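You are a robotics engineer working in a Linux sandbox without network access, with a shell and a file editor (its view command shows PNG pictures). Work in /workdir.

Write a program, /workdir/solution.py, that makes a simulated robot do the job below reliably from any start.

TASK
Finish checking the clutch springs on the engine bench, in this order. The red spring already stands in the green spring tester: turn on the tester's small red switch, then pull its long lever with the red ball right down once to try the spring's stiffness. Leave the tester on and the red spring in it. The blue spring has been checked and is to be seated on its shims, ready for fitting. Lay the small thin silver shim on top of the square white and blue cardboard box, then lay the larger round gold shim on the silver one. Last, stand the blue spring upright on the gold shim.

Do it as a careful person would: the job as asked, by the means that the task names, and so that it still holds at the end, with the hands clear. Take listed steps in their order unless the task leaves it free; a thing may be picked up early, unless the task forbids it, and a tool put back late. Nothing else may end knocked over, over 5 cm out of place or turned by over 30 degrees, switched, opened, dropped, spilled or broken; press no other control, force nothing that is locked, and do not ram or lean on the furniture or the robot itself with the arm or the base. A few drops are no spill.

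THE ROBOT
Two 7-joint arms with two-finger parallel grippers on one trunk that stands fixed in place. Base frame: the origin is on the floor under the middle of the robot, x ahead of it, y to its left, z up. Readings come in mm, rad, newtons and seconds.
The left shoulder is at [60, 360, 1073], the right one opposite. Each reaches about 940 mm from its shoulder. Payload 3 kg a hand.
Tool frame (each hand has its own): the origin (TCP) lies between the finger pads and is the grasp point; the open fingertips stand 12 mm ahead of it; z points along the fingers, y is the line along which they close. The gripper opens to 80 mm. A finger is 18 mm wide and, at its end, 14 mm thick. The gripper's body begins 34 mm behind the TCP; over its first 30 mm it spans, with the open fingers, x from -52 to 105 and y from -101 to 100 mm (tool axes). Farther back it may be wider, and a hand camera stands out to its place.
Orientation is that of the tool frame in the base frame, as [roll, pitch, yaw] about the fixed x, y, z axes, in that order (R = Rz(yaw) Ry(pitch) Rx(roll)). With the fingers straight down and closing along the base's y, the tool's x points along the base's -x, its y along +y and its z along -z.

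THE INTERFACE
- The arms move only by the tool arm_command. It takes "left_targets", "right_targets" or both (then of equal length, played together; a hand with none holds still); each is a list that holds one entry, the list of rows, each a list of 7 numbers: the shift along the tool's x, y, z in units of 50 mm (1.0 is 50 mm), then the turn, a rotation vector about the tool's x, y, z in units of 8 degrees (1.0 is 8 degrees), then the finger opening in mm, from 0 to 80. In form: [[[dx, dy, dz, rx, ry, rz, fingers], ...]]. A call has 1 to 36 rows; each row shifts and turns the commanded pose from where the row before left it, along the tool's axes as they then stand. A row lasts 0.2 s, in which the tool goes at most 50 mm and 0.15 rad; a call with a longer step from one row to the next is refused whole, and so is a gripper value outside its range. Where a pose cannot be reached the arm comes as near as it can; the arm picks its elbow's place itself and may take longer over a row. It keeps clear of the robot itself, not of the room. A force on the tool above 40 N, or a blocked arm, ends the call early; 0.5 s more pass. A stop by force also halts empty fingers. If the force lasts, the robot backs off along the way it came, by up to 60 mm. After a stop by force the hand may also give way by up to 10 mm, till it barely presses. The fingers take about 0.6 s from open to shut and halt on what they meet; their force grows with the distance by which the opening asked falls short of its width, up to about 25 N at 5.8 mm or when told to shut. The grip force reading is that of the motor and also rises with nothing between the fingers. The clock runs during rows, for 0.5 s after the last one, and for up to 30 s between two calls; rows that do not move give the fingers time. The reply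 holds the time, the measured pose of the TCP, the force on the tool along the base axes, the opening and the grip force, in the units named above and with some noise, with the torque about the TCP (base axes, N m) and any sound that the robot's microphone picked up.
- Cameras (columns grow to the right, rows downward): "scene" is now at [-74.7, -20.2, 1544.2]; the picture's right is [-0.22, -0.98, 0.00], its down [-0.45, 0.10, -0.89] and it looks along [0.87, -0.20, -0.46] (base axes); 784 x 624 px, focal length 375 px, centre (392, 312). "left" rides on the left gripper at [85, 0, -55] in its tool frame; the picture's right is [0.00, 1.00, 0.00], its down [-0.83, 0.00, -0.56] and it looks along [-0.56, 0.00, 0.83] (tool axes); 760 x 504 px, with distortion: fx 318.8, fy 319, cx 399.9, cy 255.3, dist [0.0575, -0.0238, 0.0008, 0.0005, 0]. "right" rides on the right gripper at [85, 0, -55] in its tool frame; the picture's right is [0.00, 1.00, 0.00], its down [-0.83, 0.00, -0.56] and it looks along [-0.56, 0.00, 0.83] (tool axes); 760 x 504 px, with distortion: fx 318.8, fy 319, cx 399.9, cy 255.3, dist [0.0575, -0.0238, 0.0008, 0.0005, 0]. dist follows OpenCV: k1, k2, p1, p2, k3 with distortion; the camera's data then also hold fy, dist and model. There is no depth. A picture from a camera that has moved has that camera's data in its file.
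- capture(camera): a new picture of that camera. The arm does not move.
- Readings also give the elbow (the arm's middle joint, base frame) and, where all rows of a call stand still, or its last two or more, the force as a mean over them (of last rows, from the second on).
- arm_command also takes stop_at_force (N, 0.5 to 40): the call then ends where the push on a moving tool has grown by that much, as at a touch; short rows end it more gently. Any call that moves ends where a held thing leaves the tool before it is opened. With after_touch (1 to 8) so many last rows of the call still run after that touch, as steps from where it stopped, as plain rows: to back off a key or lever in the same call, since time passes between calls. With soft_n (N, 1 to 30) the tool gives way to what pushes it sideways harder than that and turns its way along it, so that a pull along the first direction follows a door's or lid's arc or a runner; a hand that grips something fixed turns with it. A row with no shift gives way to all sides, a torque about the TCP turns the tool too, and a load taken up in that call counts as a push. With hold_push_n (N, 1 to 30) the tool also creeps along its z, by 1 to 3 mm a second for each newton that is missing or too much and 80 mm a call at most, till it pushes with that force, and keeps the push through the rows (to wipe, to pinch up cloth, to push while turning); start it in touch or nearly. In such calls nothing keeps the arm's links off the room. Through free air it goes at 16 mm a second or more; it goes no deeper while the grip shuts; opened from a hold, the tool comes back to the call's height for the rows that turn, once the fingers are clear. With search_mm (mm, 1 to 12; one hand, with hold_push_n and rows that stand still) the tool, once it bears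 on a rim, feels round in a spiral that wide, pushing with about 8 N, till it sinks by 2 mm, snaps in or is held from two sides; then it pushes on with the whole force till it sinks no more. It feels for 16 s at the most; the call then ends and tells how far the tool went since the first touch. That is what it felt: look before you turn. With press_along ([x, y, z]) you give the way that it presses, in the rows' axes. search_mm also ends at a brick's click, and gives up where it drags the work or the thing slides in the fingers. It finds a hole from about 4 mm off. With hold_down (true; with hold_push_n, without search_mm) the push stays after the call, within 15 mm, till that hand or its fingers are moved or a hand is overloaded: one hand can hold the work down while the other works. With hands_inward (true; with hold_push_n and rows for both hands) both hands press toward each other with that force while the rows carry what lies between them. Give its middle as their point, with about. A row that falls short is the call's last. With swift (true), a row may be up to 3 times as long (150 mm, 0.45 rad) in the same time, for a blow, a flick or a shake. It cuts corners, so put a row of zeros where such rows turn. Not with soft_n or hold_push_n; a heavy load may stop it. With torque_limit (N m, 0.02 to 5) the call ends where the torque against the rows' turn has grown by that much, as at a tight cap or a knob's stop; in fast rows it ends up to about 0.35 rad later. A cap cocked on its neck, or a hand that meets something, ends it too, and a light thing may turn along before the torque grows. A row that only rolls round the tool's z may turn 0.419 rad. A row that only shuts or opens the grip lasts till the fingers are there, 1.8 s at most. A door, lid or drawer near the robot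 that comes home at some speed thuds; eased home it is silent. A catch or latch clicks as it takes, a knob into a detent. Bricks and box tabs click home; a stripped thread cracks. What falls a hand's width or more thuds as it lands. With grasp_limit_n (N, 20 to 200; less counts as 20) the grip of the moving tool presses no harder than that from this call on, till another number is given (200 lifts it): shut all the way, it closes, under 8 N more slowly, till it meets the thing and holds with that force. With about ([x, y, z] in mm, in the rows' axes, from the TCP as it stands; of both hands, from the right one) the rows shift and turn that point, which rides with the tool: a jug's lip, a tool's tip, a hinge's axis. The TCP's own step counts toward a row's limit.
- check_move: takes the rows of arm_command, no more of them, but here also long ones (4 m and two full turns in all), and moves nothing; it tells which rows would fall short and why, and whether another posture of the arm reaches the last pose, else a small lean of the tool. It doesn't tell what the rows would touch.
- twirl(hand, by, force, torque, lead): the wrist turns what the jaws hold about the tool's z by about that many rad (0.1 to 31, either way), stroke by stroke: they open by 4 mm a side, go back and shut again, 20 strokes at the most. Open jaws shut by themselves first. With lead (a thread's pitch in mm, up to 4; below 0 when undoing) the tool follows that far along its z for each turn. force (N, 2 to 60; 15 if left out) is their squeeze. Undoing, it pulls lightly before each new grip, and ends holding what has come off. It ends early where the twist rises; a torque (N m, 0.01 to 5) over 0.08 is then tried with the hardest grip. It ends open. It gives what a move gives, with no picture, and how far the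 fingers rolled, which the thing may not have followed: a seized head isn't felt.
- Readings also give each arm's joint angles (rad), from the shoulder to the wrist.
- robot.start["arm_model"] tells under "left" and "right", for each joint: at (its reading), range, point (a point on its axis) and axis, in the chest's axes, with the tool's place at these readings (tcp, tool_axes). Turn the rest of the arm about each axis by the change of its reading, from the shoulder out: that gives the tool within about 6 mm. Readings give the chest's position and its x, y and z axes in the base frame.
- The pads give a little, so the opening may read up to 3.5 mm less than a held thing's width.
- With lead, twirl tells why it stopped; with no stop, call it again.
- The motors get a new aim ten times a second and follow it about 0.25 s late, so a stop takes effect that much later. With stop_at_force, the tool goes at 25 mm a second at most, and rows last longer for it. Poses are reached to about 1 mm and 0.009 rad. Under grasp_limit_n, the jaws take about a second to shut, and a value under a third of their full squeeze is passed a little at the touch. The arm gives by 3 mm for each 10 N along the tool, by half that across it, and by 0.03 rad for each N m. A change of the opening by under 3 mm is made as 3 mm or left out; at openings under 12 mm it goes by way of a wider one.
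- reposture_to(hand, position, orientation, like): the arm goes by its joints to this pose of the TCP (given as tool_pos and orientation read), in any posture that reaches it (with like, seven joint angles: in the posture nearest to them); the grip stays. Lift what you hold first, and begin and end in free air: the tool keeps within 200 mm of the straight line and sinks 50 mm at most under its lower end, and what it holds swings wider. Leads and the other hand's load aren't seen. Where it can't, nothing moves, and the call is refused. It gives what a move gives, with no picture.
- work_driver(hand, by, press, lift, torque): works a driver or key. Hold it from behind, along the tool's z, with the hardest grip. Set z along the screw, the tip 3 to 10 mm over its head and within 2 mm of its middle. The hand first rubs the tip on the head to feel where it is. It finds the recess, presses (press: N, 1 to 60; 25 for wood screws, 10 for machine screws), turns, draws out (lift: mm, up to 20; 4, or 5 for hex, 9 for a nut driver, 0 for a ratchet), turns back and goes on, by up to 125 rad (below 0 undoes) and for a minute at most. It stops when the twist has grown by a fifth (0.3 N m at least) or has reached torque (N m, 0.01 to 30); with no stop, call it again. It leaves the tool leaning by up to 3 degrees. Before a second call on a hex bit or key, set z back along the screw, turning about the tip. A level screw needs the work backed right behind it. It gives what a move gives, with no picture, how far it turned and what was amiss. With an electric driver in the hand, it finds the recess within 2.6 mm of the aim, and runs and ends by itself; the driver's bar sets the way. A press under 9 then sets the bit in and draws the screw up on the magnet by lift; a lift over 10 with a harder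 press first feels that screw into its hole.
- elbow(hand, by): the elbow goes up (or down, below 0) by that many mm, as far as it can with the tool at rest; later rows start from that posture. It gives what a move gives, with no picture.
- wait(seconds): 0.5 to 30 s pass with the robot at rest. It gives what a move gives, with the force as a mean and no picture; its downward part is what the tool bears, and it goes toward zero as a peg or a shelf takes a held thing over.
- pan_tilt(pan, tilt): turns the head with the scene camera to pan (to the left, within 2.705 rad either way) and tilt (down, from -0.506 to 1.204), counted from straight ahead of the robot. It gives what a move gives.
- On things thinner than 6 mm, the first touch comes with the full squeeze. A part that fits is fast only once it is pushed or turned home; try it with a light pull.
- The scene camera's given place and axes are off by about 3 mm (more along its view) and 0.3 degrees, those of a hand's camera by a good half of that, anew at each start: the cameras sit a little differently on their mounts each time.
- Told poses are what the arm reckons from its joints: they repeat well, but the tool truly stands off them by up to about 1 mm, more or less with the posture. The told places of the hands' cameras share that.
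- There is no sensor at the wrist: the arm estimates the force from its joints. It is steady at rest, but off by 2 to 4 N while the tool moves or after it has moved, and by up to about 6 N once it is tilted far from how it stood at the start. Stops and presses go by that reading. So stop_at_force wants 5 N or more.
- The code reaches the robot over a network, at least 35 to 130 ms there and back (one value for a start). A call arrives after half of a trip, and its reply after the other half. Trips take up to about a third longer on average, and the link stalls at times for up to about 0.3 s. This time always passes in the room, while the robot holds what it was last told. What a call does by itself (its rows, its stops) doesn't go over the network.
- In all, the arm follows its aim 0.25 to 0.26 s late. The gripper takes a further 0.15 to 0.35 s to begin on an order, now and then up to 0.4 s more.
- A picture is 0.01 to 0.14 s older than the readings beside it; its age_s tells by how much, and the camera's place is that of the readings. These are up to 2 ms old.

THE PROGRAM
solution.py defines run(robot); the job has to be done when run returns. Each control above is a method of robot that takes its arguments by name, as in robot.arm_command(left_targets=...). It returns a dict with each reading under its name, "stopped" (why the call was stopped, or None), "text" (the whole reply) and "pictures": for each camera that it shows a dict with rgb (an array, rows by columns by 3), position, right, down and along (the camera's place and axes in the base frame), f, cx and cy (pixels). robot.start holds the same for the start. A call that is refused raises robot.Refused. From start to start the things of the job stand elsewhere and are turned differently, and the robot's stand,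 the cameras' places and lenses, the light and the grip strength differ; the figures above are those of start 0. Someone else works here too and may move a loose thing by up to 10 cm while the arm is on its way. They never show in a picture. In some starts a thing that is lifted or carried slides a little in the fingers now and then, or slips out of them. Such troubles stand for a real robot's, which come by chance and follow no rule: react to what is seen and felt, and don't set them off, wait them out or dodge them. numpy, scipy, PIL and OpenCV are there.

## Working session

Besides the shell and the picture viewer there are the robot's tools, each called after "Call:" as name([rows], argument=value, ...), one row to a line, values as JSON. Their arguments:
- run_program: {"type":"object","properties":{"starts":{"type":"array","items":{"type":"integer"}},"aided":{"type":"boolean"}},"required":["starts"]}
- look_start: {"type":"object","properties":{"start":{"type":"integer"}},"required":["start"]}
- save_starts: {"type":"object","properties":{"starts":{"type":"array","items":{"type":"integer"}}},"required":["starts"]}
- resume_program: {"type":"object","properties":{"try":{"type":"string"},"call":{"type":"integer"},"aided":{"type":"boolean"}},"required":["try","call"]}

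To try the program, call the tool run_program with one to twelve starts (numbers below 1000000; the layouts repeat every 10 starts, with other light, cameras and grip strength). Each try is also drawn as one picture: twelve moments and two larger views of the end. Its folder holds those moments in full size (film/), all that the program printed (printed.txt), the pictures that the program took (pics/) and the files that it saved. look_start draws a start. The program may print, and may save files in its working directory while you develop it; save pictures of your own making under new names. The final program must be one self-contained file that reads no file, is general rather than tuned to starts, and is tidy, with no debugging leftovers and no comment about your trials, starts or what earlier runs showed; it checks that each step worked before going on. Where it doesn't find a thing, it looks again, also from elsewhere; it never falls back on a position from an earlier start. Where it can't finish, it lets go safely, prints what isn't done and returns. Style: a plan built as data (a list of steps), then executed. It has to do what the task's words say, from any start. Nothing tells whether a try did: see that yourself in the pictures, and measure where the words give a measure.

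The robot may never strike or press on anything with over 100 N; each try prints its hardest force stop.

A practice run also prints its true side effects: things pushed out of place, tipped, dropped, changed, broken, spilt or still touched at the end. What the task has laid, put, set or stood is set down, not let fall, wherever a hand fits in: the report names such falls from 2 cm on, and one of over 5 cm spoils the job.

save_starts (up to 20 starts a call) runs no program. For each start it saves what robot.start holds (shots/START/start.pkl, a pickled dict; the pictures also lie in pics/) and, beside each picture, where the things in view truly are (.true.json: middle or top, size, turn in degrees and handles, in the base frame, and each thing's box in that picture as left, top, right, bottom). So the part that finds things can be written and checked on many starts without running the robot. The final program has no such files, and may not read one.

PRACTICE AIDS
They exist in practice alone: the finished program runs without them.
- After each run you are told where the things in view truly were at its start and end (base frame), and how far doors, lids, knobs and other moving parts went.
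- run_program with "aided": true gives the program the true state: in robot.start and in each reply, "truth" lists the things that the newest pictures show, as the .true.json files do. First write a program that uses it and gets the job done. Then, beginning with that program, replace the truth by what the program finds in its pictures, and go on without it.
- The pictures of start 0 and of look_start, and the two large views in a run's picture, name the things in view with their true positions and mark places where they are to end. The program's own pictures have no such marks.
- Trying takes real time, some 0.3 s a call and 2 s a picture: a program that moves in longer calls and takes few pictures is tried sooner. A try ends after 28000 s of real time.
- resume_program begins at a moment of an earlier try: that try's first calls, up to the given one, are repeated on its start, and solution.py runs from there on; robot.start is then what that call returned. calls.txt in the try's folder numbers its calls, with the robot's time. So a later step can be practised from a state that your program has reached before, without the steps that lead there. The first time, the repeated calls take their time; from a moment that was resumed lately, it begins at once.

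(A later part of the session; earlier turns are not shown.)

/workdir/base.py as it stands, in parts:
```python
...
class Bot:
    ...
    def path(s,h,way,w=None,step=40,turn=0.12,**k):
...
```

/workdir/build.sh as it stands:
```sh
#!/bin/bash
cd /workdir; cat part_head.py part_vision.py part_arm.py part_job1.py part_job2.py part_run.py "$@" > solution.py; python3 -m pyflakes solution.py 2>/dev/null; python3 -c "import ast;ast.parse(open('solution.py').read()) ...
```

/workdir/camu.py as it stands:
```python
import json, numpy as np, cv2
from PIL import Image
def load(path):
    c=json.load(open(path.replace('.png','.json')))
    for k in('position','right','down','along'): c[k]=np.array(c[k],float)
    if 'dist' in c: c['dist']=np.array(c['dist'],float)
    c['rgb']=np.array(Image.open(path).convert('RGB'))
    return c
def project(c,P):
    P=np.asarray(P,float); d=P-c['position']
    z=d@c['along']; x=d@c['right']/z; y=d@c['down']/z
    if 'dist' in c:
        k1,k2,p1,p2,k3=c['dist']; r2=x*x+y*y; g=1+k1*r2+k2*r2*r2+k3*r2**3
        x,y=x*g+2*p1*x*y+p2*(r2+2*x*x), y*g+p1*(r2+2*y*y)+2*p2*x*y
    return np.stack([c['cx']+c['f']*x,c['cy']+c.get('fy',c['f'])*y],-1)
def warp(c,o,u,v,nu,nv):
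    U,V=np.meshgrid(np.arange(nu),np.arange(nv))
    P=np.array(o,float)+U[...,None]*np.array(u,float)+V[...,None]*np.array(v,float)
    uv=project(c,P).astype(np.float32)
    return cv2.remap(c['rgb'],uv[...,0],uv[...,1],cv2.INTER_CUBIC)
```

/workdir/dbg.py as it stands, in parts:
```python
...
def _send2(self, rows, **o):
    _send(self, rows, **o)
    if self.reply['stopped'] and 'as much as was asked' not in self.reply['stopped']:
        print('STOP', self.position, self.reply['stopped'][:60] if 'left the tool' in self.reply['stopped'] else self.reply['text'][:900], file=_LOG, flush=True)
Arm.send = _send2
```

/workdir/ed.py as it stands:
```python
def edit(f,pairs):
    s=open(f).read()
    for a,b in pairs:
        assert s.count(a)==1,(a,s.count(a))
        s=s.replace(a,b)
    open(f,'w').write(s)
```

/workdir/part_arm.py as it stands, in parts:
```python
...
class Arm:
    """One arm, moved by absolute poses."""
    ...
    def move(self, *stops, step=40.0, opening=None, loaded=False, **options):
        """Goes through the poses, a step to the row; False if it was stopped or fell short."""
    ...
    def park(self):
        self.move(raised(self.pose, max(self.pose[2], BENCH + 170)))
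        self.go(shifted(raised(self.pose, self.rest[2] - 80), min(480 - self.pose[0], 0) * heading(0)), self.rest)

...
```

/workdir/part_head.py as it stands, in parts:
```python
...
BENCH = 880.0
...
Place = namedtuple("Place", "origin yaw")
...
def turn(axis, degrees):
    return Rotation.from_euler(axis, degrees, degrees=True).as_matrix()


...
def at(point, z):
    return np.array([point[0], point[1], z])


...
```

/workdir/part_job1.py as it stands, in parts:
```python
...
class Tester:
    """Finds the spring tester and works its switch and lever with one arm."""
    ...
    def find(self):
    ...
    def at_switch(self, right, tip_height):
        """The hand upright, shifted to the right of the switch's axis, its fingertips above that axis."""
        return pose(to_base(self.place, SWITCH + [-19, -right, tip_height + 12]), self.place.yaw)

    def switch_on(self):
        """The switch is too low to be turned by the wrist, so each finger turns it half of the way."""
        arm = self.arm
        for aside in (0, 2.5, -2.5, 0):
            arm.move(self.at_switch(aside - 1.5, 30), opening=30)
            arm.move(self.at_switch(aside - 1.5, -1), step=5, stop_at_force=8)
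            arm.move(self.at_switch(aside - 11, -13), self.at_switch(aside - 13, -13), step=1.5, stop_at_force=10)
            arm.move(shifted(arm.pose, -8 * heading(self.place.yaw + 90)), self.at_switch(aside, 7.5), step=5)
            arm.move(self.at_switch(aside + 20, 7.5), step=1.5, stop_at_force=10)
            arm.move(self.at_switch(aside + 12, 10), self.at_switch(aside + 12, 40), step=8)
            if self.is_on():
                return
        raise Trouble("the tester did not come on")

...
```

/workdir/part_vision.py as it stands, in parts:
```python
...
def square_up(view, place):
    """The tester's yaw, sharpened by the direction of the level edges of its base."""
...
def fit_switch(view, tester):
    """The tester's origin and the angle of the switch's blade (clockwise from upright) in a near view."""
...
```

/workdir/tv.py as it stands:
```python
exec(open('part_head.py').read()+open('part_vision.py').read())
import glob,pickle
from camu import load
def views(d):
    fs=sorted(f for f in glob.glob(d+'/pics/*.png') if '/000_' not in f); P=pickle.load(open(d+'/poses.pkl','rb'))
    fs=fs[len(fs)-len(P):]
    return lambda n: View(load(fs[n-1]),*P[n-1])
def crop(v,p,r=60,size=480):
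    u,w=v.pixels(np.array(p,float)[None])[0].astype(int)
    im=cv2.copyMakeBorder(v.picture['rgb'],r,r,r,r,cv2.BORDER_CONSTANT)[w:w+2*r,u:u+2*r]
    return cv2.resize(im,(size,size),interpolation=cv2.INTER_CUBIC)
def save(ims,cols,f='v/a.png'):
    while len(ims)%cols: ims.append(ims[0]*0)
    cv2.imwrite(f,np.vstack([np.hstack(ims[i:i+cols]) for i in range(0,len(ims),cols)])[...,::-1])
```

Call:
run_program(starts=[77,50,51,52,53,55,56,59])

```text
start 77: the program ran to its end; ended at 219 s after 119 calls; force stops 1, the hardest at 40 N; side effects: none; picture: runs/036_start77/film.png
truly, at the start (base frame, mm): spring tester switch middle [768.0, -170.0, 902.0], turned to 0.0 degrees (shut 0.0, open 90.0); spring tester lever middle [872.0, -165.0, 1183.0], turned to -0.0 degrees (shut 0.0, open 80.0); 2.00 mm valve shim middle [692.0, 130.0, 881.0], turned -15.0 degrees; clutch kit box middle [850.0, 256.0, 905.0], turned 97.0 degrees; ride height shim middle [718.0, 194.0, 883.0], turned 10.0 degrees; clutch spring middle [620.0, -95.0, 892.0], turned -139.0 degrees
truly, at the end (base frame, mm): spring tester switch middle [768.0, -170.0, 902.0], turned to 90.0 degrees (shut 0.0, open 90.0); spring tester lever middle [872.0, -165.0, 1183.0], turned to -0.0 degrees (shut 0.0, open 80.0); clutch kit box middle [850.0, 256.0, 905.0], turned 97.0 degrees; ride height shim middle [848.0, 250.0, 935.0], turned 0.0 degrees; clutch spring middle [848.0, 252.0, 950.0], turned -98.0 degrees; cylinder head middle [633.0, -470.0, 925.0], turned 98.0 degrees
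truly, parts that move: spring tester switch turns from 0 (shut) to 90 (open) degrees: 0 at the start, 0 to 90 on the way, 90 at the end; spring tester lever turns from 0 (shut) to 80 (open) degrees: -0 at the start, -0 to 73 on the way, -0 at the end; upper coils slides from 0 (shut) to 14 (open) mm: -0 at the start, -0 to 14 on the way, -0 at the end; spring tester ram slides from 0 (shut) to 55 (open) mm: -0 at the start, -0 to 50.2 on the way, -0 at the end; keys drawer slides from 0 (shut) to 377 (open) mm: 0 at the start, 0 to 0 on the way, 0 at the end; spanners drawer slides from 0 (shut) to 377 (open) mm: 0 at the start, 0 to 0 on the way, 0 at the end; 2.55 drawer slides from 0 (shut) to 115 (open) mm: -0 at the start, -0 to -0 on the way, -0 at the end; 2.25 drawer slides from 0 (shut) to 115 (open) mm: -0 at the start, -0 to -0 on the way, -0 at the end
The job is done.

start 50: the program ran to its end; ended at 223 s after 127 calls; force stops 0; side effects: none; picture: runs/036_start50/film.png
truly, at the start (base frame, mm): spring tester switch middle [718.0, -220.0, 902.0], turned to 0.0 degrees (shut 0.0, open 90.0); spring tester lever middle [822.0, -215.0, 1183.0], turned to -0.0 degrees (shut 0.0, open 80.0); 2.00 mm valve shim middle [636.0, 173.0, 881.0], turned -163.0 degrees; clutch kit box middle [691.0, -5.0, 905.0], turned 118.0 degrees; ride height shim middle [533.0, -55.0, 883.0], turned 40.0 degrees; clutch spring middle [513.0, -182.0, 892.0], turned -101.0 degrees
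truly, at the end (base frame, mm): spring tester switch middle [718.0, -220.0, 902.0], turned to 90.0 degrees (shut 0.0, open 90.0); spring tester lever middle [822.0, -215.0, 1183.0], turned to -0.0 degrees (shut 0.0, open 80.0); clutch kit box middle [691.0, -5.0, 905.0], turned 118.0 degrees; ride height shim middle [692.0, -7.0, 935.0], turned -9.0 degrees; clutch spring middle [693.0, -7.0, 950.0], turned -120.0 degrees; cylinder head middle [583.0, -520.0, 925.0], turned 98.0 degrees; job card pad middle [550.0, 436.0, 884.0], turned -94.0 degrees
truly, parts that move: spring tester switch turns from 0 (shut) to 90 (open) degrees: 0 at the start, 0 to 90 on the way, 90 at the end; spring tester lever turns from 0 (shut) to 80 (open) degrees: -0 at the start, -0 to 73.1 on the way, -0 at the end; upper coils slides from 0 (shut) to 14 (open) mm: -0 at the start, -0 to 14 on the way, -0 at the end; spring tester ram slides from 0 (shut) to 55 (open) mm: -0 at the start, -0 to 50.3 on the way, -0 at the end; keys drawer slides from 0 (shut) to 377 (open) mm: 0 at the start, 0 to 0 on the way, 0 at the end; spanners drawer slides from 0 (shut) to 377 (open) mm: 0 at the start, 0 to 0 on the way, 0 at the end; 2.55 drawer slides from 0 (shut) to 115 (open) mm: -0 at the start, -0 to -0 on the way, -0 at the end; 2.25 drawer slides from 0 (shut) to 115 (open) mm: -0 at the start, -0 to -0 on the way, -0 at the end
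Trying again: the fingers did not close squarely on the blue spring
The job is done.

start 51: the program ran to its end; ended at 217 s after 118 calls; force stops 0; side effects: none; picture: runs/036_start51/film.png
truly, at the start (base frame, mm): spring tester switch middle [718.0, -170.0, 902.0], turned to 0.0 degrees (shut 0.0, open 90.0); spring tester lever middle [822.0, -165.0, 1183.0], turned to -0.0 degrees (shut 0.0, open 80.0); 2.00 mm valve shim middle [660.0, -137.0, 881.0], turned -149.0 degrees; clutch kit box middle [685.0, 92.0, 905.0], turned -132.0 degrees; ride height shim middle [482.0, 155.0, 883.0], turned -77.0 degrees; clutch spring middle [475.0, -101.0, 892.0], turned -7.0 degrees
truly, at the end (base frame, mm): spring tester switch middle [718.0, -170.0, 902.0], turned to 90.0 degrees (shut 0.0, open 90.0); spring tester lever middle [822.0, -165.0, 1183.0], turned to -0.0 degrees (shut 0.0, open 80.0); clutch kit box middle [685.0, 92.0, 905.0], turned -132.0 degrees; ride height shim middle [690.0, 92.0, 935.0], turned -90.0 degrees; clutch spring middle [692.0, 91.0, 950.0], turned -23.0 degrees; cylinder head middle [583.0, -470.0, 925.0], turned 98.0 degrees; job card pad middle [526.0, 520.0, 884.0], turned -94.0 degrees
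truly, parts that move: spring tester switch turns from 0 (shut) to 90 (open) degrees: 0 at the start, 0 to 90 on the way, 90 at the end; spring tester lever turns from 0 (shut) to 80 (open) degrees: -0 at the start, -0 to 73.1 on the way, -0 at the end; upper coils slides from 0 (shut) to 14 (open) mm: -0 at the start, -0 to 14 on the way, -0 at the end; spring tester ram slides from 0 (shut) to 55 (open) mm: -0 at the start, -0 to 50.2 on the way, -0 at the end; keys drawer slides from 0 (shut) to 377 (open) mm: 0 at the start, 0 to 0 on the way, 0 at the end; spanners drawer slides from 0 (shut) to 377 (open) mm: 0 at the start, 0 to 0 on the way, 0 at the end; 2.55 drawer slides from 0 (shut) to 115 (open) mm: -0 at the start, -0 to -0 on the way, -0 at the end; 2.25 drawer slides from 0 (shut) to 115 (open) mm: -0 at the start, -0 to -0 on the way, -0 at the end
The job is done.

start 52: the program ran to its end; ended at 222 s after 120 calls; force stops 0; side effects: none; picture: runs/036_start52/film.png
truly, at the start (base frame, mm): spring tester switch middle [768.0, -170.0, 902.0], turned to 0.0 degrees (shut 0.0, open 90.0); spring tester lever middle [872.0, -165.0, 1183.0], turned to -0.0 degrees (shut 0.0, open 80.0); 2.00 mm valve shim middle [642.0, 123.0, 881.0], turned 145.0 degrees; clutch kit box middle [786.0, 119.0, 905.0], turned -158.0 degrees; ride height shim middle [680.0, 421.0, 883.0], turned 107.0 degrees; clutch spring middle [530.0, -69.0, 892.0], turned -10.0 degrees
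truly, at the end (base frame, mm): spring tester switch middle [768.0, -170.0, 902.0], turned to 90.0 degrees (shut 0.0, open 90.0); spring tester lever middle [872.0, -165.0, 1183.0], turned to -0.0 degrees (shut 0.0, open 80.0); clutch kit box middle [786.0, 119.0, 905.0], turned -158.0 degrees; ride height shim middle [788.0, 115.0, 935.0], turned 82.0 degrees; clutch spring middle [787.0, 116.0, 950.0], turned -18.0 degrees; cylinder head middle [633.0, -469.0, 925.0], turned 98.0 degrees; job card pad middle [600.0, 560.0, 884.0], turned -94.0 degrees
truly, parts that move: spring tester switch turns from 0 (shut) to 90 (open) degrees: 0 at the start, 0 to 90 on the way, 90 at the end; spring tester lever turns from 0 (shut) to 80 (open) degrees: -0 at the start, -0 to 73 on the way, -0 at the end; upper coils slides from 0 (shut) to 14 (open) mm: -0 at the start, -0 to 14 on the way, -0 at the end; spring tester ram slides from 0 (shut) to 55 (open) mm: -0 at the start, -0 to 50.2 on the way, -0 at the end; keys drawer slides from 0 (shut) to 377 (open) mm: 0 at the start, 0 to 0 on the way, 0 at the end; spanners drawer slides from 0 (shut) to 377 (open) mm: 0 at the start, 0 to 0 on the way, 0 at the end; 2.55 drawer slides from 0 (shut) to 115 (open) mm: -0 at the start, -0 to -0 on the way, -0 at the end; 2.25 drawer slides from 0 (shut) to 115 (open) mm: -0 at the start, -0 to -0 on the way, -0 at the end
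The job is done.

start 53: the program ran to its end; ended at 218 s after 120 calls; force stops 0; side effects: none; picture: runs/036_start53/film.png
truly, at the start (base frame, mm): spring tester switch middle [718.0, -170.0, 902.0], turned to 0.0 degrees (shut 0.0, open 90.0); spring tester lever middle [822.0, -165.0, 1183.0], turned to -0.0 degrees (shut 0.0, open 80.0); 2.00 mm valve shim middle [605.0, 195.0, 881.0], turned 164.0 degrees; clutch kit box middle [752.0, 109.0, 905.0], turned 20.0 degrees; ride height shim middle [646.0, 377.0, 883.0], turned 118.0 degrees; clutch spring middle [587.0, -89.0, 892.0], turned 43.0 degrees
truly, at the end (base frame, mm): spring tester switch middle [718.0, -170.0, 902.0], turned to 90.0 degrees (shut 0.0, open 90.0); spring tester lever middle [822.0, -165.0, 1183.0], turned to -0.0 degrees (shut 0.0, open 80.0); clutch kit box middle [752.0, 109.0, 905.0], turned 20.0 degrees; ride height shim middle [753.0, 108.0, 935.0], turned 98.0 degrees; clutch spring middle [756.0, 109.0, 950.0], turned 71.0 degrees; cylinder head middle [583.0, -469.0, 925.0], turned 98.0 degrees; job card pad middle [550.0, 576.0, 884.0], turned -94.0 degrees
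truly, parts that move: spring tester switch turns from 0 (shut) to 90 (open) degrees: 0 at the start, 0 to 90 on the way, 90 at the end; spring tester lever turns from 0 (shut) to 80 (open) degrees: -0 at the start, -0 to 73 on the way, -0 at the end; upper coils slides from 0 (shut) to 14 (open) mm: -0 at the start, -0 to 14 on the way, -0 at the end; spring tester ram slides from 0 (shut) to 55 (open) mm: -0 at the start, -0 to 50.2 on the way, -0 at the end; keys drawer slides from 0 (shut) to 377 (open) mm: 0 at the start, 0 to 0 on the way, 0 at the end; spanners drawer slides from 0 (shut) to 377 (open) mm: 0 at the start, 0 to 0 on the way, 0 at the end; 2.55 drawer slides from 0 (shut) to 115 (open) mm: -0 at the start, -0 to -0 on the way, -0 at the end; 2.25 drawer slides from 0 (shut) to 115 (open) mm: -0 at the start, -0 to -0 on the way, -0 at the end
The job is done.

start 55: the program ran to its end; ended at 234 s after 133 calls; force stops 0; side effects: none; picture: runs/036_start55/film.png
truly, at the start (base frame, mm): spring tester switch middle [718.0, -120.0, 902.0], turned to 0.0 degrees (shut 0.0, open 90.0); spring tester lever middle [822.0, -115.0, 1183.0], turned to -0.0 degrees (shut 0.0, open 80.0); 2.00 mm valve shim middle [598.0, 126.0, 881.0], turned 13.0 degrees; clutch kit box middle [792.0, 260.0, 905.0], turned -82.0 degrees; ride height shim middle [640.0, 467.0, 883.0], turned -171.0 degrees; clutch spring middle [509.0, 53.0, 892.0], turned -9.0 degrees
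truly, at the end (base frame, mm): spring tester switch middle [718.0, -120.0, 902.0], turned to 77.5 degrees (shut 0.0, open 90.0); spring tester lever middle [822.0, -115.0, 1183.0], turned to -0.0 degrees (shut 0.0, open 80.0); clutch kit box middle [792.0, 260.0, 905.0], turned -82.0 degrees; ride height shim middle [792.0, 257.0, 935.0], turned -128.0 degrees; clutch spring middle [792.0, 257.0, 950.0], turned -8.0 degrees; cylinder head middle [583.0, -419.0, 925.0], turned 98.0 degrees
truly, parts that move: spring tester switch turns from 0 (shut) to 90 (open) degrees: 0 at the start, 0 to 77.5 on the way, 77.5 at the end; spring tester lever turns from 0 (shut) to 80 (open) degrees: -0 at the start, -0 to 73.1 on the way, -0 at the end; upper coils slides from 0 (shut) to 14 (open) mm: -0 at the start, -0 to 14 on the way, -0 at the end; spring tester ram slides from 0 (shut) to 55 (open) mm: -0 at the start, -0 to 50.2 on the way, -0 at the end; keys drawer slides from 0 (shut) to 377 (open) mm: 0 at the start, 0 to 0 on the way, 0 at the end; spanners drawer slides from 0 (shut) to 377 (open) mm: 0 at the start, 0 to 0 on the way, 0 at the end; 2.55 drawer slides from 0 (shut) to 115 (open) mm: -0 at the start, -0 to -0 on the way, -0 at the end; 2.25 drawer slides from 0 (shut) to 115 (open) mm: -0 at the start, -0 to -0 on the way, -0 at the end
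Trying again: stopped in row 6 (left hand): the held thing left the tool; the commanded pose is now the measured one
The job is done.

start 56: the program ran to its end; ended at 235 s after 134 calls; force stops 0; side effects: none; picture: runs/036_start56/film.png
truly, at the start (base frame, mm): spring tester switch middle [768.0, -120.0, 902.0], turned to 0.0 degrees (shut 0.0, open 90.0); spring tester lever middle [872.0, -115.0, 1183.0], turned to -0.0 degrees (shut 0.0, open 80.0); 2.00 mm valve shim middle [540.0, 45.0, 881.0], turned 93.0 degrees; clutch kit box middle [730.0, 227.0, 905.0], turned 25.0 degrees; ride height shim middle [589.0, 257.0, 883.0], turned -118.0 degrees; clutch spring middle [598.0, -11.0, 892.0], turned -168.0 degrees
truly, at the end (base frame, mm): spring tester switch middle [768.0, -120.0, 902.0], turned to 90.0 degrees (shut 0.0, open 90.0); spring tester lever middle [872.0, -115.0, 1183.0], turned to -0.0 degrees (shut 0.0, open 80.0); clutch kit box middle [730.0, 227.0, 905.0], turned 25.0 degrees; ride height shim middle [731.0, 229.0, 935.0], turned -132.0 degrees; clutch spring middle [732.0, 228.0, 950.0], turned -101.0 degrees; cylinder head middle [633.0, -420.0, 925.0], turned 98.0 degrees; job card pad middle [600.0, 526.0, 884.0], turned -94.0 degrees
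truly, parts that move: spring tester switch turns from 0 (shut) to 90 (open) degrees: 0 at the start, 0 to 90 on the way, 90 at the end; spring tester lever turns from 0 (shut) to 80 (open) degrees: -0 at the start, -0 to 73 on the way, -0 at the end; upper coils slides from 0 (shut) to 14 (open) mm: -0 at the start, -0 to 14 on the way, -0 at the end; spring tester ram slides from 0 (shut) to 55 (open) mm: -0 at the start, -0 to 50.2 on the way, -0 at the end; keys drawer slides from 0 (shut) to 377 (open) mm: 0 at the start, 0 to 0 on the way, 0 at the end; spanners drawer slides from 0 (shut) to 377 (open) mm: 0 at the start, 0 to 0 on the way, 0 at the end; 2.55 drawer slides from 0 (shut) to 115 (open) mm: -0 at the start, -0 to -0 on the way, -0 at the end; 2.25 drawer slides from 0 (shut) to 115 (open) mm: -0 at the start, -0 to -0 on the way, -0 at the end
Trying again: the blue spring is no longer where it was
Trying again: the fingers did not close squarely on the blue spring
The job is done.

start 59: the program ran to its end; ended at 210 s after 118 calls; force stops 0; side effects: none; picture: runs/036_start59/film.png
truly, at the start (base frame, mm): spring tester switch middle [718.0, -120.0, 902.0], turned to 0.0 degrees (shut 0.0, open 90.0); spring tester lever middle [822.0, -115.0, 1183.0], turned to -0.0 degrees (shut 0.0, open 80.0); 2.00 mm valve shim middle [519.0, 94.0, 881.0], turned 21.0 degrees; clutch kit box middle [752.0, 304.0, 905.0], turned -132.0 degrees; ride height shim middle [622.0, 76.0, 883.0], turned 24.0 degrees; clutch spring middle [645.0, -43.0, 892.0], turned 32.0 degrees
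truly, at the end (base frame, mm): spring tester switch middle [718.0, -120.0, 902.0], turned to 90.0 degrees (shut 0.0, open 90.0); spring tester lever middle [822.0, -115.0, 1183.0], turned to -0.0 degrees (shut 0.0, open 80.0); clutch kit box middle [752.0, 304.0, 905.0], turned -132.0 degrees; ride height shim middle [756.0, 304.0, 935.0], turned 46.0 degrees; clutch spring middle [758.0, 304.0, 950.0], turned 85.0 degrees; cylinder head middle [583.0, -420.0, 925.0], turned 98.0 degrees; job card pad middle [550.0, 601.0, 884.0], turned -94.0 degrees
truly, parts that move: spring tester switch turns from 0 (shut) to 90 (open) degrees: 0 at the start, 0 to 90 on the way, 90 at the end; spring tester lever turns from 0 (shut) to 80 (open) degrees: -0 at the start, -0 to 73 on the way, -0 at the end; upper coils slides from 0 (shut) to 14 (open) mm: -0 at the start, -0 to 14 on the way, -0 at the end; spring tester ram slides from 0 (shut) to 55 (open) mm: -0 at the start, -0 to 50.2 on the way, -0 at the end; keys drawer slides from 0 (shut) to 377 (open) mm: 0 at the start, 0 to 0 on the way, 0 at the end; spanners drawer slides from 0 (shut) to 377 (open) mm: 0 at the start, 0 to 0 on the way, 0 at the end; 2.55 drawer slides from 0 (shut) to 115 (open) mm: -0 at the start, -0 to -0 on the way, -0 at the end; 2.25 drawer slides from 0 (shut) to 115 (open) mm: -0 at the start, -0 to -0 on the way, -0 at the end
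The job is done.
```

```bash
cd /workdir && grep -A6 "^STOP" runs/036_start77/trace.txt | cut -c1-700 | head -8; grep -B3 "^STOP" runs/036_start77/trace.txt | cut -c1-140 | head -3; for d in runs/03[1256]_start*; do echo -n "${d#runs/} "; grep "^measure\|^is_on" $d/trace.txt | cut -c1-60| tr '\n' ' ' | sed 's/measure//;s/is_on//'; echo; done | head -5; cat > t_sw.py <<'E'
exec(open('tv.py').read())
import pickle,re,sys,json
truth={0:(718,-220),1:(718,-170),2:(768,-170),3:(718,-170),4:(718,-170),5:(718,-120),6:(768,-120),7:(768,-170),8:(718,-220),9:(718,-120)}
for d in sorted(glob.glob('runs/03[1256]_start*')):
    n=int(d.split('start')[1]); V=views(d)
    t=open(d+'/trace.txt').read()
    m=re.search(r'measure P\(\[(.*?)\] (.*?)\)',t); rough=Place(np.array(m[1].split(),float),float(m[2]))
    rows,org,yaws=[],[],[]
    for k,tw in zip((2,3,4),(35,-35,0)):
        v=V(k); o,a,ov=fit_switch(v,rough); rows.append(np.hstack([np.eye(2),turn('z',rough.yaw+tw)[:2,:2]])); org.append(o[:2]); yaws.append(square_up(v,rough))
    s=np.linalg.lstsq(np.vstack(rows),np.concatenate(org),rcond=None)[0]
    pl=Place(at(s,BENCH),np.median(yaws)); o,a,ov=fit_switch(V(5),pl)
    print(n,(s[:2]-truth[n%10]).round(1),s[2:].round(1),round(pl.yaw,1),'angle',round(a,1),round(ov,2),(o-pl.origin)[:2].round(1))
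E
python3 t_sw.py
```

```text
STOP [ 681.4 -164.8 1073.5] t: 77.1
left_tool_pos: [388.8, 450.2, 1259.4]
left_orientation: [3.141, 0.002, -3.142]
left_contact_force: [0.9, 0.0, 0.0]
left_moment: [-0.04, 0.1, 0.16]
left_width: 80.0
left_grip_force: 0.0
find_layout  -> P([ 777. -170.  880.] 1.5)
measure P([ 777. -170.  880.] 0.8) -> True
is_on  -> True
031_start40  P([ 730. -219.  880.] 0.4) -> True   -> True 
031_start41  P([ 727. -170.  880.] 0.6) -> True   -> True 
031_start42  P([ 782. -168.  880.] 1.2) -> True   -> True 
031_start43  P([ 730. -173.  880.] -0.0) -> True   -> True 
031_start44  P([ 729. -170.  880.] 0.6) -> True   -> True 
40 [10.7  0.5] [-0.5  0.7] 0.4 angle -131.9 0.91 [-1.   0.1]
41 [10.1  0.6] [-2.2  0.7] 0.5 angle 41.5 0.89 [-2.4  1.5]
42 [11.7  1.1] [-1.2  0.1] 0.6 angle 43.9 0.89 [-1.3  0.8]
43 [10.5  0.7] [ 0.4 -3.2] -0.3 angle 46.2 0.93 [-0.3 -3.5]
44 [9.3 0.1] [ 0.3 -0.1] 0.1 angle 44.4 0.9 [0.1 0. ]
45 [10.8  0.1] [-1.9 -0.6] 0.4 angle 44.6 0.9 [-1.9 -0.4]
46 [10.7  1.4] [-4.6 -0.7] -0.4 angle 40.1 0.88 [-4.4 -0.3]
47 [11.2 -0.5] [-0.5 -2.9] 0.6 angle 50.7 0.91 [-0.6 -2.8]
48 [10.5  1.6] [ 0.9 -0.1] -0.2 angle 47.1 0.93 [ 1.  -0.7]
49 [11.5  1. ] [1.7 0.4] 0.5 angle -132.9 0.92 [ 1.4 -0.4]
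54 [10.1  0.3] [ 1.5 -0.5] 0.3 angle 49.5 0.92 [ 1.1 -1.2]
57 [9.6 0.8] [-3.  -1.3] -0.1 angle -141.4 0.9 [-3.2 -0.7]
58 [10.3 -0.4] [-0.4 -2.7] 0.1 angle 43.4 0.9 [-0.6 -2.1]
64 [11.9 -0.1] [0.2 0.3] 0.2 angle 47.2 0.93 [ 0.5 -0. ]
67 [ 9.6 -0.2] [ 0.9 -1.6] 0.2 angle 47.5 0.92 [ 0.4 -2.1]
68 [10.4  0.7] [3.2 1.6] 0.4 angle -133.7 0.92 [2.7 1.3]
74 [12.3  1. ] [-1.3 -0.8] 0.1 angle 40.2 0.87 [-1.6  0.2]
50 [11.7  1.6] [-1.7 -0.7] 0.2 angle -136.9 0.89 [-1.9 -0.1]
51 [10.3 -0.9] [ 1.7 -0.6] 0.3 angle 47.9 0.92 [ 1.9 -1.1]
52 [10.7  2.6] [ 2.6 -2.7] 0.6 angle -134.9 0.9 [ 1.9 -2.8]
53 [11.7  1.5] [-2.  -0.1] 0.4 angle 44.6 0.9 [-2.3  0.4]
55 [11.8  2.5] [-0.9 -1.1] 0.3 angle 35.9 0.89 [-1.5 -0.8]
56 [10.7  0.4] [-5.1 -0.9] -0.3 angle 40.9 0.88 [-4.9  0.1]
59 [9.6 0.5] [-0.3 -1.6] -0.1 angle 46.4 0.92 [-0.5 -1.5]
77 [10.  -0.3] [-1.6  0.1] 0.3 angle -135.0 0.91 [-1.7 -0.3]
```

```bash
cd /workdir && cat > /tmp/e.py <<'E'
import sys; sys.path.insert(0,'/workdir')
from ed import edit
edit('part_job1.py',[
("arm.move(self.at_switch(aside + 20, 7.5), step=1.5, stop_at_force=10)","arm.move(self.at_switch(aside + 25, 7.5), step=1.0, stop_at_force=7)"),
])
edit('dbg.py',[("""    if self.reply['stopped'] and 'as much""","""    if self.side == 'right' and o.get('stop_at_force'):
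        print('R', self.position, self.force, (self.reply['stopped'] or '')[:30], file=_LOG, flush=True)
    if self.reply['stopped'] and 'as much"""),("self.reply['text'][:900]","self.reply['stopped'][:200]")])
E
python3 /tmp/e.py && cat > tail8.py <<'E'

def run(robot):
    left, right = Arm(robot, "left"), Arm(robot, "right")
    t = Tester(right); left.park(); t.find()
    import os
    err = {0: 3.0, 1: -3.0, 2: 0.0, 3: 5.0}[int(round(t.place.origin[1]/50))%2*0 + {(-4,15):0,(-3,15):1,(-2,15):2,(-3,16):3}.get((int(round(t.place.origin[1]/50)),int(round(t.place.origin[0]/50))),2)]
    print('err', err, t.place)
    t.place = Place(t.place.origin + [0, err, 0], t.place.yaw)
    t.switch_on()
E
./build.sh dbg.py tail8.py
```

```text
(no output)
```

Call:
resume_program(try="036_start50", call=0)

```text
refused: call: 1 to 127 in that try
```

Call:
resume_program(try="036_start50", call=1)

```text
start 50: the program ran to its end; ended at 34 s after 18 calls; force stops 0; side effects: none; picture: runs/037_start50/film.png
truly, at the start (base frame, mm): spring tester switch middle [718.0, -220.0, 902.0], turned to 0.0 degrees (shut 0.0, open 90.0); spring tester lever middle [822.0, -215.0, 1183.0], turned to -0.0 degrees (shut 0.0, open 80.0); 2.00 mm valve shim middle [636.0, 173.0, 881.0], turned -163.0 degrees; clutch kit box middle [691.0, -5.0, 905.0], turned 118.0 degrees; ride height shim middle [533.0, -55.0, 883.0], turned 40.0 degrees; clutch spring middle [513.0, -182.0, 892.0], turned -101.0 degrees
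truly, at the end (base frame, mm): spring tester switch middle [718.0, -220.0, 902.0], turned to 90.0 degrees (shut 0.0, open 90.0); spring tester lever middle [822.0, -215.0, 1183.0], turned to -0.0 degrees (shut 0.0, open 80.0); 2.00 mm valve shim middle [636.0, 173.0, 881.0], turned -163.0 degrees; clutch kit box middle [691.0, -5.0, 905.0], turned 118.0 degrees; ride height shim middle [533.0, -55.0, 883.0], turned 40.0 degrees; clutch spring middle [513.0, -182.0, 892.0], turned -101.0 degrees; upper coils middle [830.0, -170.0, 967.0], slid to -0.0 (shut 0.0, open 14.0); clutch spring middle [830.0, -170.0, 942.0], turned 90.0 degrees; upper coils middle [513.0, -182.0, 917.0], slid to -0.0 (shut 0.0, open 14.0); keys drawer middle [637.0, -335.0, 724.0], slid to 0.0 (shut 0.0, open 377.0); cylinder head middle [583.0, -520.0, 925.0], turned 98.0 degrees; 2.55 drawer middle [992.0, 34.0, 981.0], slid to -0.0 (shut 0.0, open 115.0); spanners drawer middle [637.0, -335.0, 638.0], slid to 0.0 (shut 0.0, open 377.0); 2.85 drawer middle [992.0, 34.0, 1054.0], slid to -0.0 (shut 0.0, open 115.0); 2.25 drawer middle [992.0, 34.0, 908.0], slid to -0.0 (shut 0.0, open 115.0); 3.15 drawer middle [992.0, 34.0, 1127.0], slid to 0.0 (shut 0.0, open 115.0)
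truly, parts that move: spring tester switch turns from 0 (shut) to 90 (open) degrees: 0 at the start, 0 to 90 on the way, 90 at the end; spring tester lever turns from 0 (shut) to 80 (open) degrees: -0 at the start, -0 to -0 on the way, -0 at the end; upper coils slides from 0 (shut) to 14 (open) mm: -0 at the start, -0 to -0 on the way, -0 at the end; spring tester ram slides from 0 (shut) to 55 (open) mm: -0 at the start, -0 to -0 on the way, -0 at the end; keys drawer slides from 0 (shut) to 377 (open) mm: 0 at the start, 0 to 0 on the way, 0 at the end; spanners drawer slides from 0 (shut) to 377 (open) mm: 0 at the start, 0 to 0 on the way, 0 at the end; 2.55 drawer slides from 0 (shut) to 115 (open) mm: -0 at the start, -0 to -0 on the way, -0 at the end; 2.25 drawer slides from 0 (shut) to 115 (open) mm: -0 at the start, -0 to -0 on the way, -0 at the end
err 3.0 Place(origin=array([ 729.6, -218.4,  880. ]), yaw=np.float64(0.2494285445912318))
```

Call:
resume_program(try="036_start51", call=1)

```text
start 51: the program ran to its end; ended at 33 s after 18 calls; force stops 0; side effects: none; picture: runs/038_start51/film.png
truly, at the start (base frame, mm): spring tester switch middle [718.0, -170.0, 902.0], turned to 0.0 degrees (shut 0.0, open 90.0); spring tester lever middle [822.0, -165.0, 1183.0], turned to -0.0 degrees (shut 0.0, open 80.0); 2.00 mm valve shim middle [660.0, -137.0, 881.0], turned -149.0 degrees; clutch kit box middle [685.0, 92.0, 905.0], turned -132.0 degrees; ride height shim middle [482.0, 155.0, 883.0], turned -77.0 degrees; clutch spring middle [475.0, -101.0, 892.0], turned -7.0 degrees
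truly, at the end (base frame, mm): spring tester switch middle [718.0, -170.0, 902.0], turned to 90.0 degrees (shut 0.0, open 90.0); spring tester lever middle [822.0, -165.0, 1183.0], turned to -0.0 degrees (shut 0.0, open 80.0); 2.00 mm valve shim middle [660.0, -137.0, 881.0], turned -149.0 degrees; clutch kit box middle [685.0, 92.0, 905.0], turned -132.0 degrees; ride height shim middle [482.0, 155.0, 883.0], turned -77.0 degrees; clutch spring middle [475.0, -101.0, 892.0], turned -7.0 degrees; upper coils middle [830.0, -120.0, 967.0], slid to -0.0 (shut 0.0, open 14.0); clutch spring middle [830.0, -120.0, 942.0], turned 90.0 degrees; spring tester ram middle [830.0, -120.0, 1069.0], slid to -0.0 (shut 0.0, open 55.0); upper coils middle [475.0, -101.0, 917.0], slid to -0.0 (shut 0.0, open 14.0); keys drawer middle [637.0, -285.0, 724.0], slid to 0.0 (shut 0.0, open 377.0); cylinder head middle [583.0, -470.0, 925.0], turned 98.0 degrees; spanners drawer middle [637.0, -285.0, 638.0], slid to 0.0 (shut 0.0, open 377.0); 2.55 drawer middle [992.0, 84.0, 981.0], slid to -0.0 (shut 0.0, open 115.0); 2.85 drawer middle [992.0, 84.0, 1054.0], slid to -0.0 (shut 0.0, open 115.0); 2.25 drawer middle [992.0, 84.0, 908.0], slid to -0.0 (shut 0.0, open 115.0)
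truly, parts that move: spring tester switch turns from 0 (shut) to 90 (open) degrees: 0 at the start, 0 to 90 on the way, 90 at the end; spring tester lever turns from 0 (shut) to 80 (open) degrees: -0 at the start, -0 to -0 on the way, -0 at the end; upper coils slides from 0 (shut) to 14 (open) mm: -0 at the start, -0 to -0 on the way, -0 at the end; spring tester ram slides from 0 (shut) to 55 (open) mm: -0 at the start, -0 to -0 on the way, -0 at the end; keys drawer slides from 0 (shut) to 377 (open) mm: 0 at the start, 0 to 0 on the way, 0 at the end; spanners drawer slides from 0 (shut) to 377 (open) mm: 0 at the start, 0 to 0 on the way, 0 at the end; 2.55 drawer slides from 0 (shut) to 115 (open) mm: -0 at the start, -0 to -0 on the way, -0 at the end; 2.25 drawer slides from 0 (shut) to 115 (open) mm: -0 at the start, -0 to -0 on the way, -0 at the end
err -3.0 Place(origin=array([ 728.5, -170.4,  880. ]), yaw=np.float64(0.8466071333130764))
```

Call:
resume_program(try="036_start52", call=1)

```text
start 52: the program ran to its end; ended at 34 s after 18 calls; force stops 0; side effects: none; picture: runs/039_start52/film.png
truly, at the start (base frame, mm): spring tester switch middle [768.0, -170.0, 902.0], turned to 0.0 degrees (shut 0.0, open 90.0); spring tester lever middle [872.0, -165.0, 1183.0], turned to -0.0 degrees (shut 0.0, open 80.0); 2.00 mm valve shim middle [642.0, 123.0, 881.0], turned 145.0 degrees; clutch kit box middle [786.0, 119.0, 905.0], turned -158.0 degrees; ride height shim middle [680.0, 421.0, 883.0], turned 107.0 degrees; clutch spring middle [530.0, -69.0, 892.0], turned -10.0 degrees
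truly, at the end (base frame, mm): spring tester switch middle [768.0, -170.0, 902.0], turned to 90.0 degrees (shut 0.0, open 90.0); spring tester lever middle [872.0, -165.0, 1183.0], turned to -0.0 degrees (shut 0.0, open 80.0); 2.00 mm valve shim middle [642.0, 123.0, 881.0], turned 145.0 degrees; clutch kit box middle [786.0, 119.0, 905.0], turned -158.0 degrees; ride height shim middle [680.0, 421.0, 883.0], turned 107.0 degrees; clutch spring middle [530.0, -69.0, 892.0], turned -10.0 degrees; upper coils middle [880.0, -120.0, 967.0], slid to -0.0 (shut 0.0, open 14.0); clutch spring middle [880.0, -120.0, 942.0], turned 90.0 degrees; upper coils middle [530.0, -69.0, 917.0], slid to -0.0 (shut 0.0, open 14.0); keys drawer middle [687.0, -285.0, 724.0], slid to 0.0 (shut 0.0, open 377.0); cylinder head middle [633.0, -469.0, 925.0], turned 98.0 degrees; 2.55 drawer middle [1042.0, 84.0, 981.0], slid to -0.0 (shut 0.0, open 115.0); spanners drawer middle [687.0, -285.0, 638.0], slid to 0.0 (shut 0.0, open 377.0); 2.85 drawer middle [1042.0, 84.0, 1054.0], slid to -0.0 (shut 0.0, open 115.0); 2.25 drawer middle [1042.0, 84.0, 908.0], slid to -0.0 (shut 0.0, open 115.0); 3.15 drawer middle [1042.0, 84.0, 1127.0], slid to 0.0 (shut 0.0, open 115.0)
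truly, parts that move: spring tester switch turns from 0 (shut) to 90 (open) degrees: 0 at the start, 0 to 90 on the way, 90 at the end; spring tester lever turns from 0 (shut) to 80 (open) degrees: -0 at the start, -0 to -0 on the way, -0 at the end; upper coils slides from 0 (shut) to 14 (open) mm: -0 at the start, -0 to -0 on the way, -0 at the end; spring tester ram slides from 0 (shut) to 55 (open) mm: -0 at the start, -0 to -0 on the way, -0 at the end; keys drawer slides from 0 (shut) to 377 (open) mm: 0 at the start, 0 to 0 on the way, 0 at the end; spanners drawer slides from 0 (shut) to 377 (open) mm: 0 at the start, 0 to 0 on the way, 0 at the end; 2.55 drawer slides from 0 (shut) to 115 (open) mm: -0 at the start, -0 to -0 on the way, -0 at the end; 2.25 drawer slides from 0 (shut) to 115 (open) mm: -0 at the start, -0 to -0 on the way, -0 at the end
err 5.0 Place(origin=array([ 779.1, -168.2,  880. ]), yaw=np.float64(0.4197314216318677))
```

```bash
cd /workdir && for d in runs/03[789]_*; do echo $d; grep "^R\|^is_on\|^STOP" $d/trace.txt | cut -c1-100; done
```

```text
runs/037_start50
R [ 711.1 -213.7  913.5] [ 1.4  0.6 -0.1] 
R [ 711.3 -210.   904.1] [ 1.1 -1.9 -0.7] stopped in row 12 (right hand)
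R [ 710.7 -237.4  922.8] [0.4 5.6 0.4] 
is_on  -> True
runs/038_start51
R [ 709.9 -172.6  913.5] [ 0.1  1.  -1.4] 
R [ 709.4 -161.7  899.5] [ 0.5 -4.   0. ] 
R [ 709.9 -186.3  922.4] [-2.8 -0.6 -0.3] stopped in row 16 (right hand)
is_on  -> True
runs/039_start52
R [ 759.9 -162.3  914.3] [-1.3 -0.2  0.1] 
R [ 760.5 -159.3  908.1] [-1.6 -3.5 -1.2] stopped in row 9 (right hand):
R [ 760.  -186.4  923.1] [-3.7  4.6  0.7] 
is_on  -> True
```

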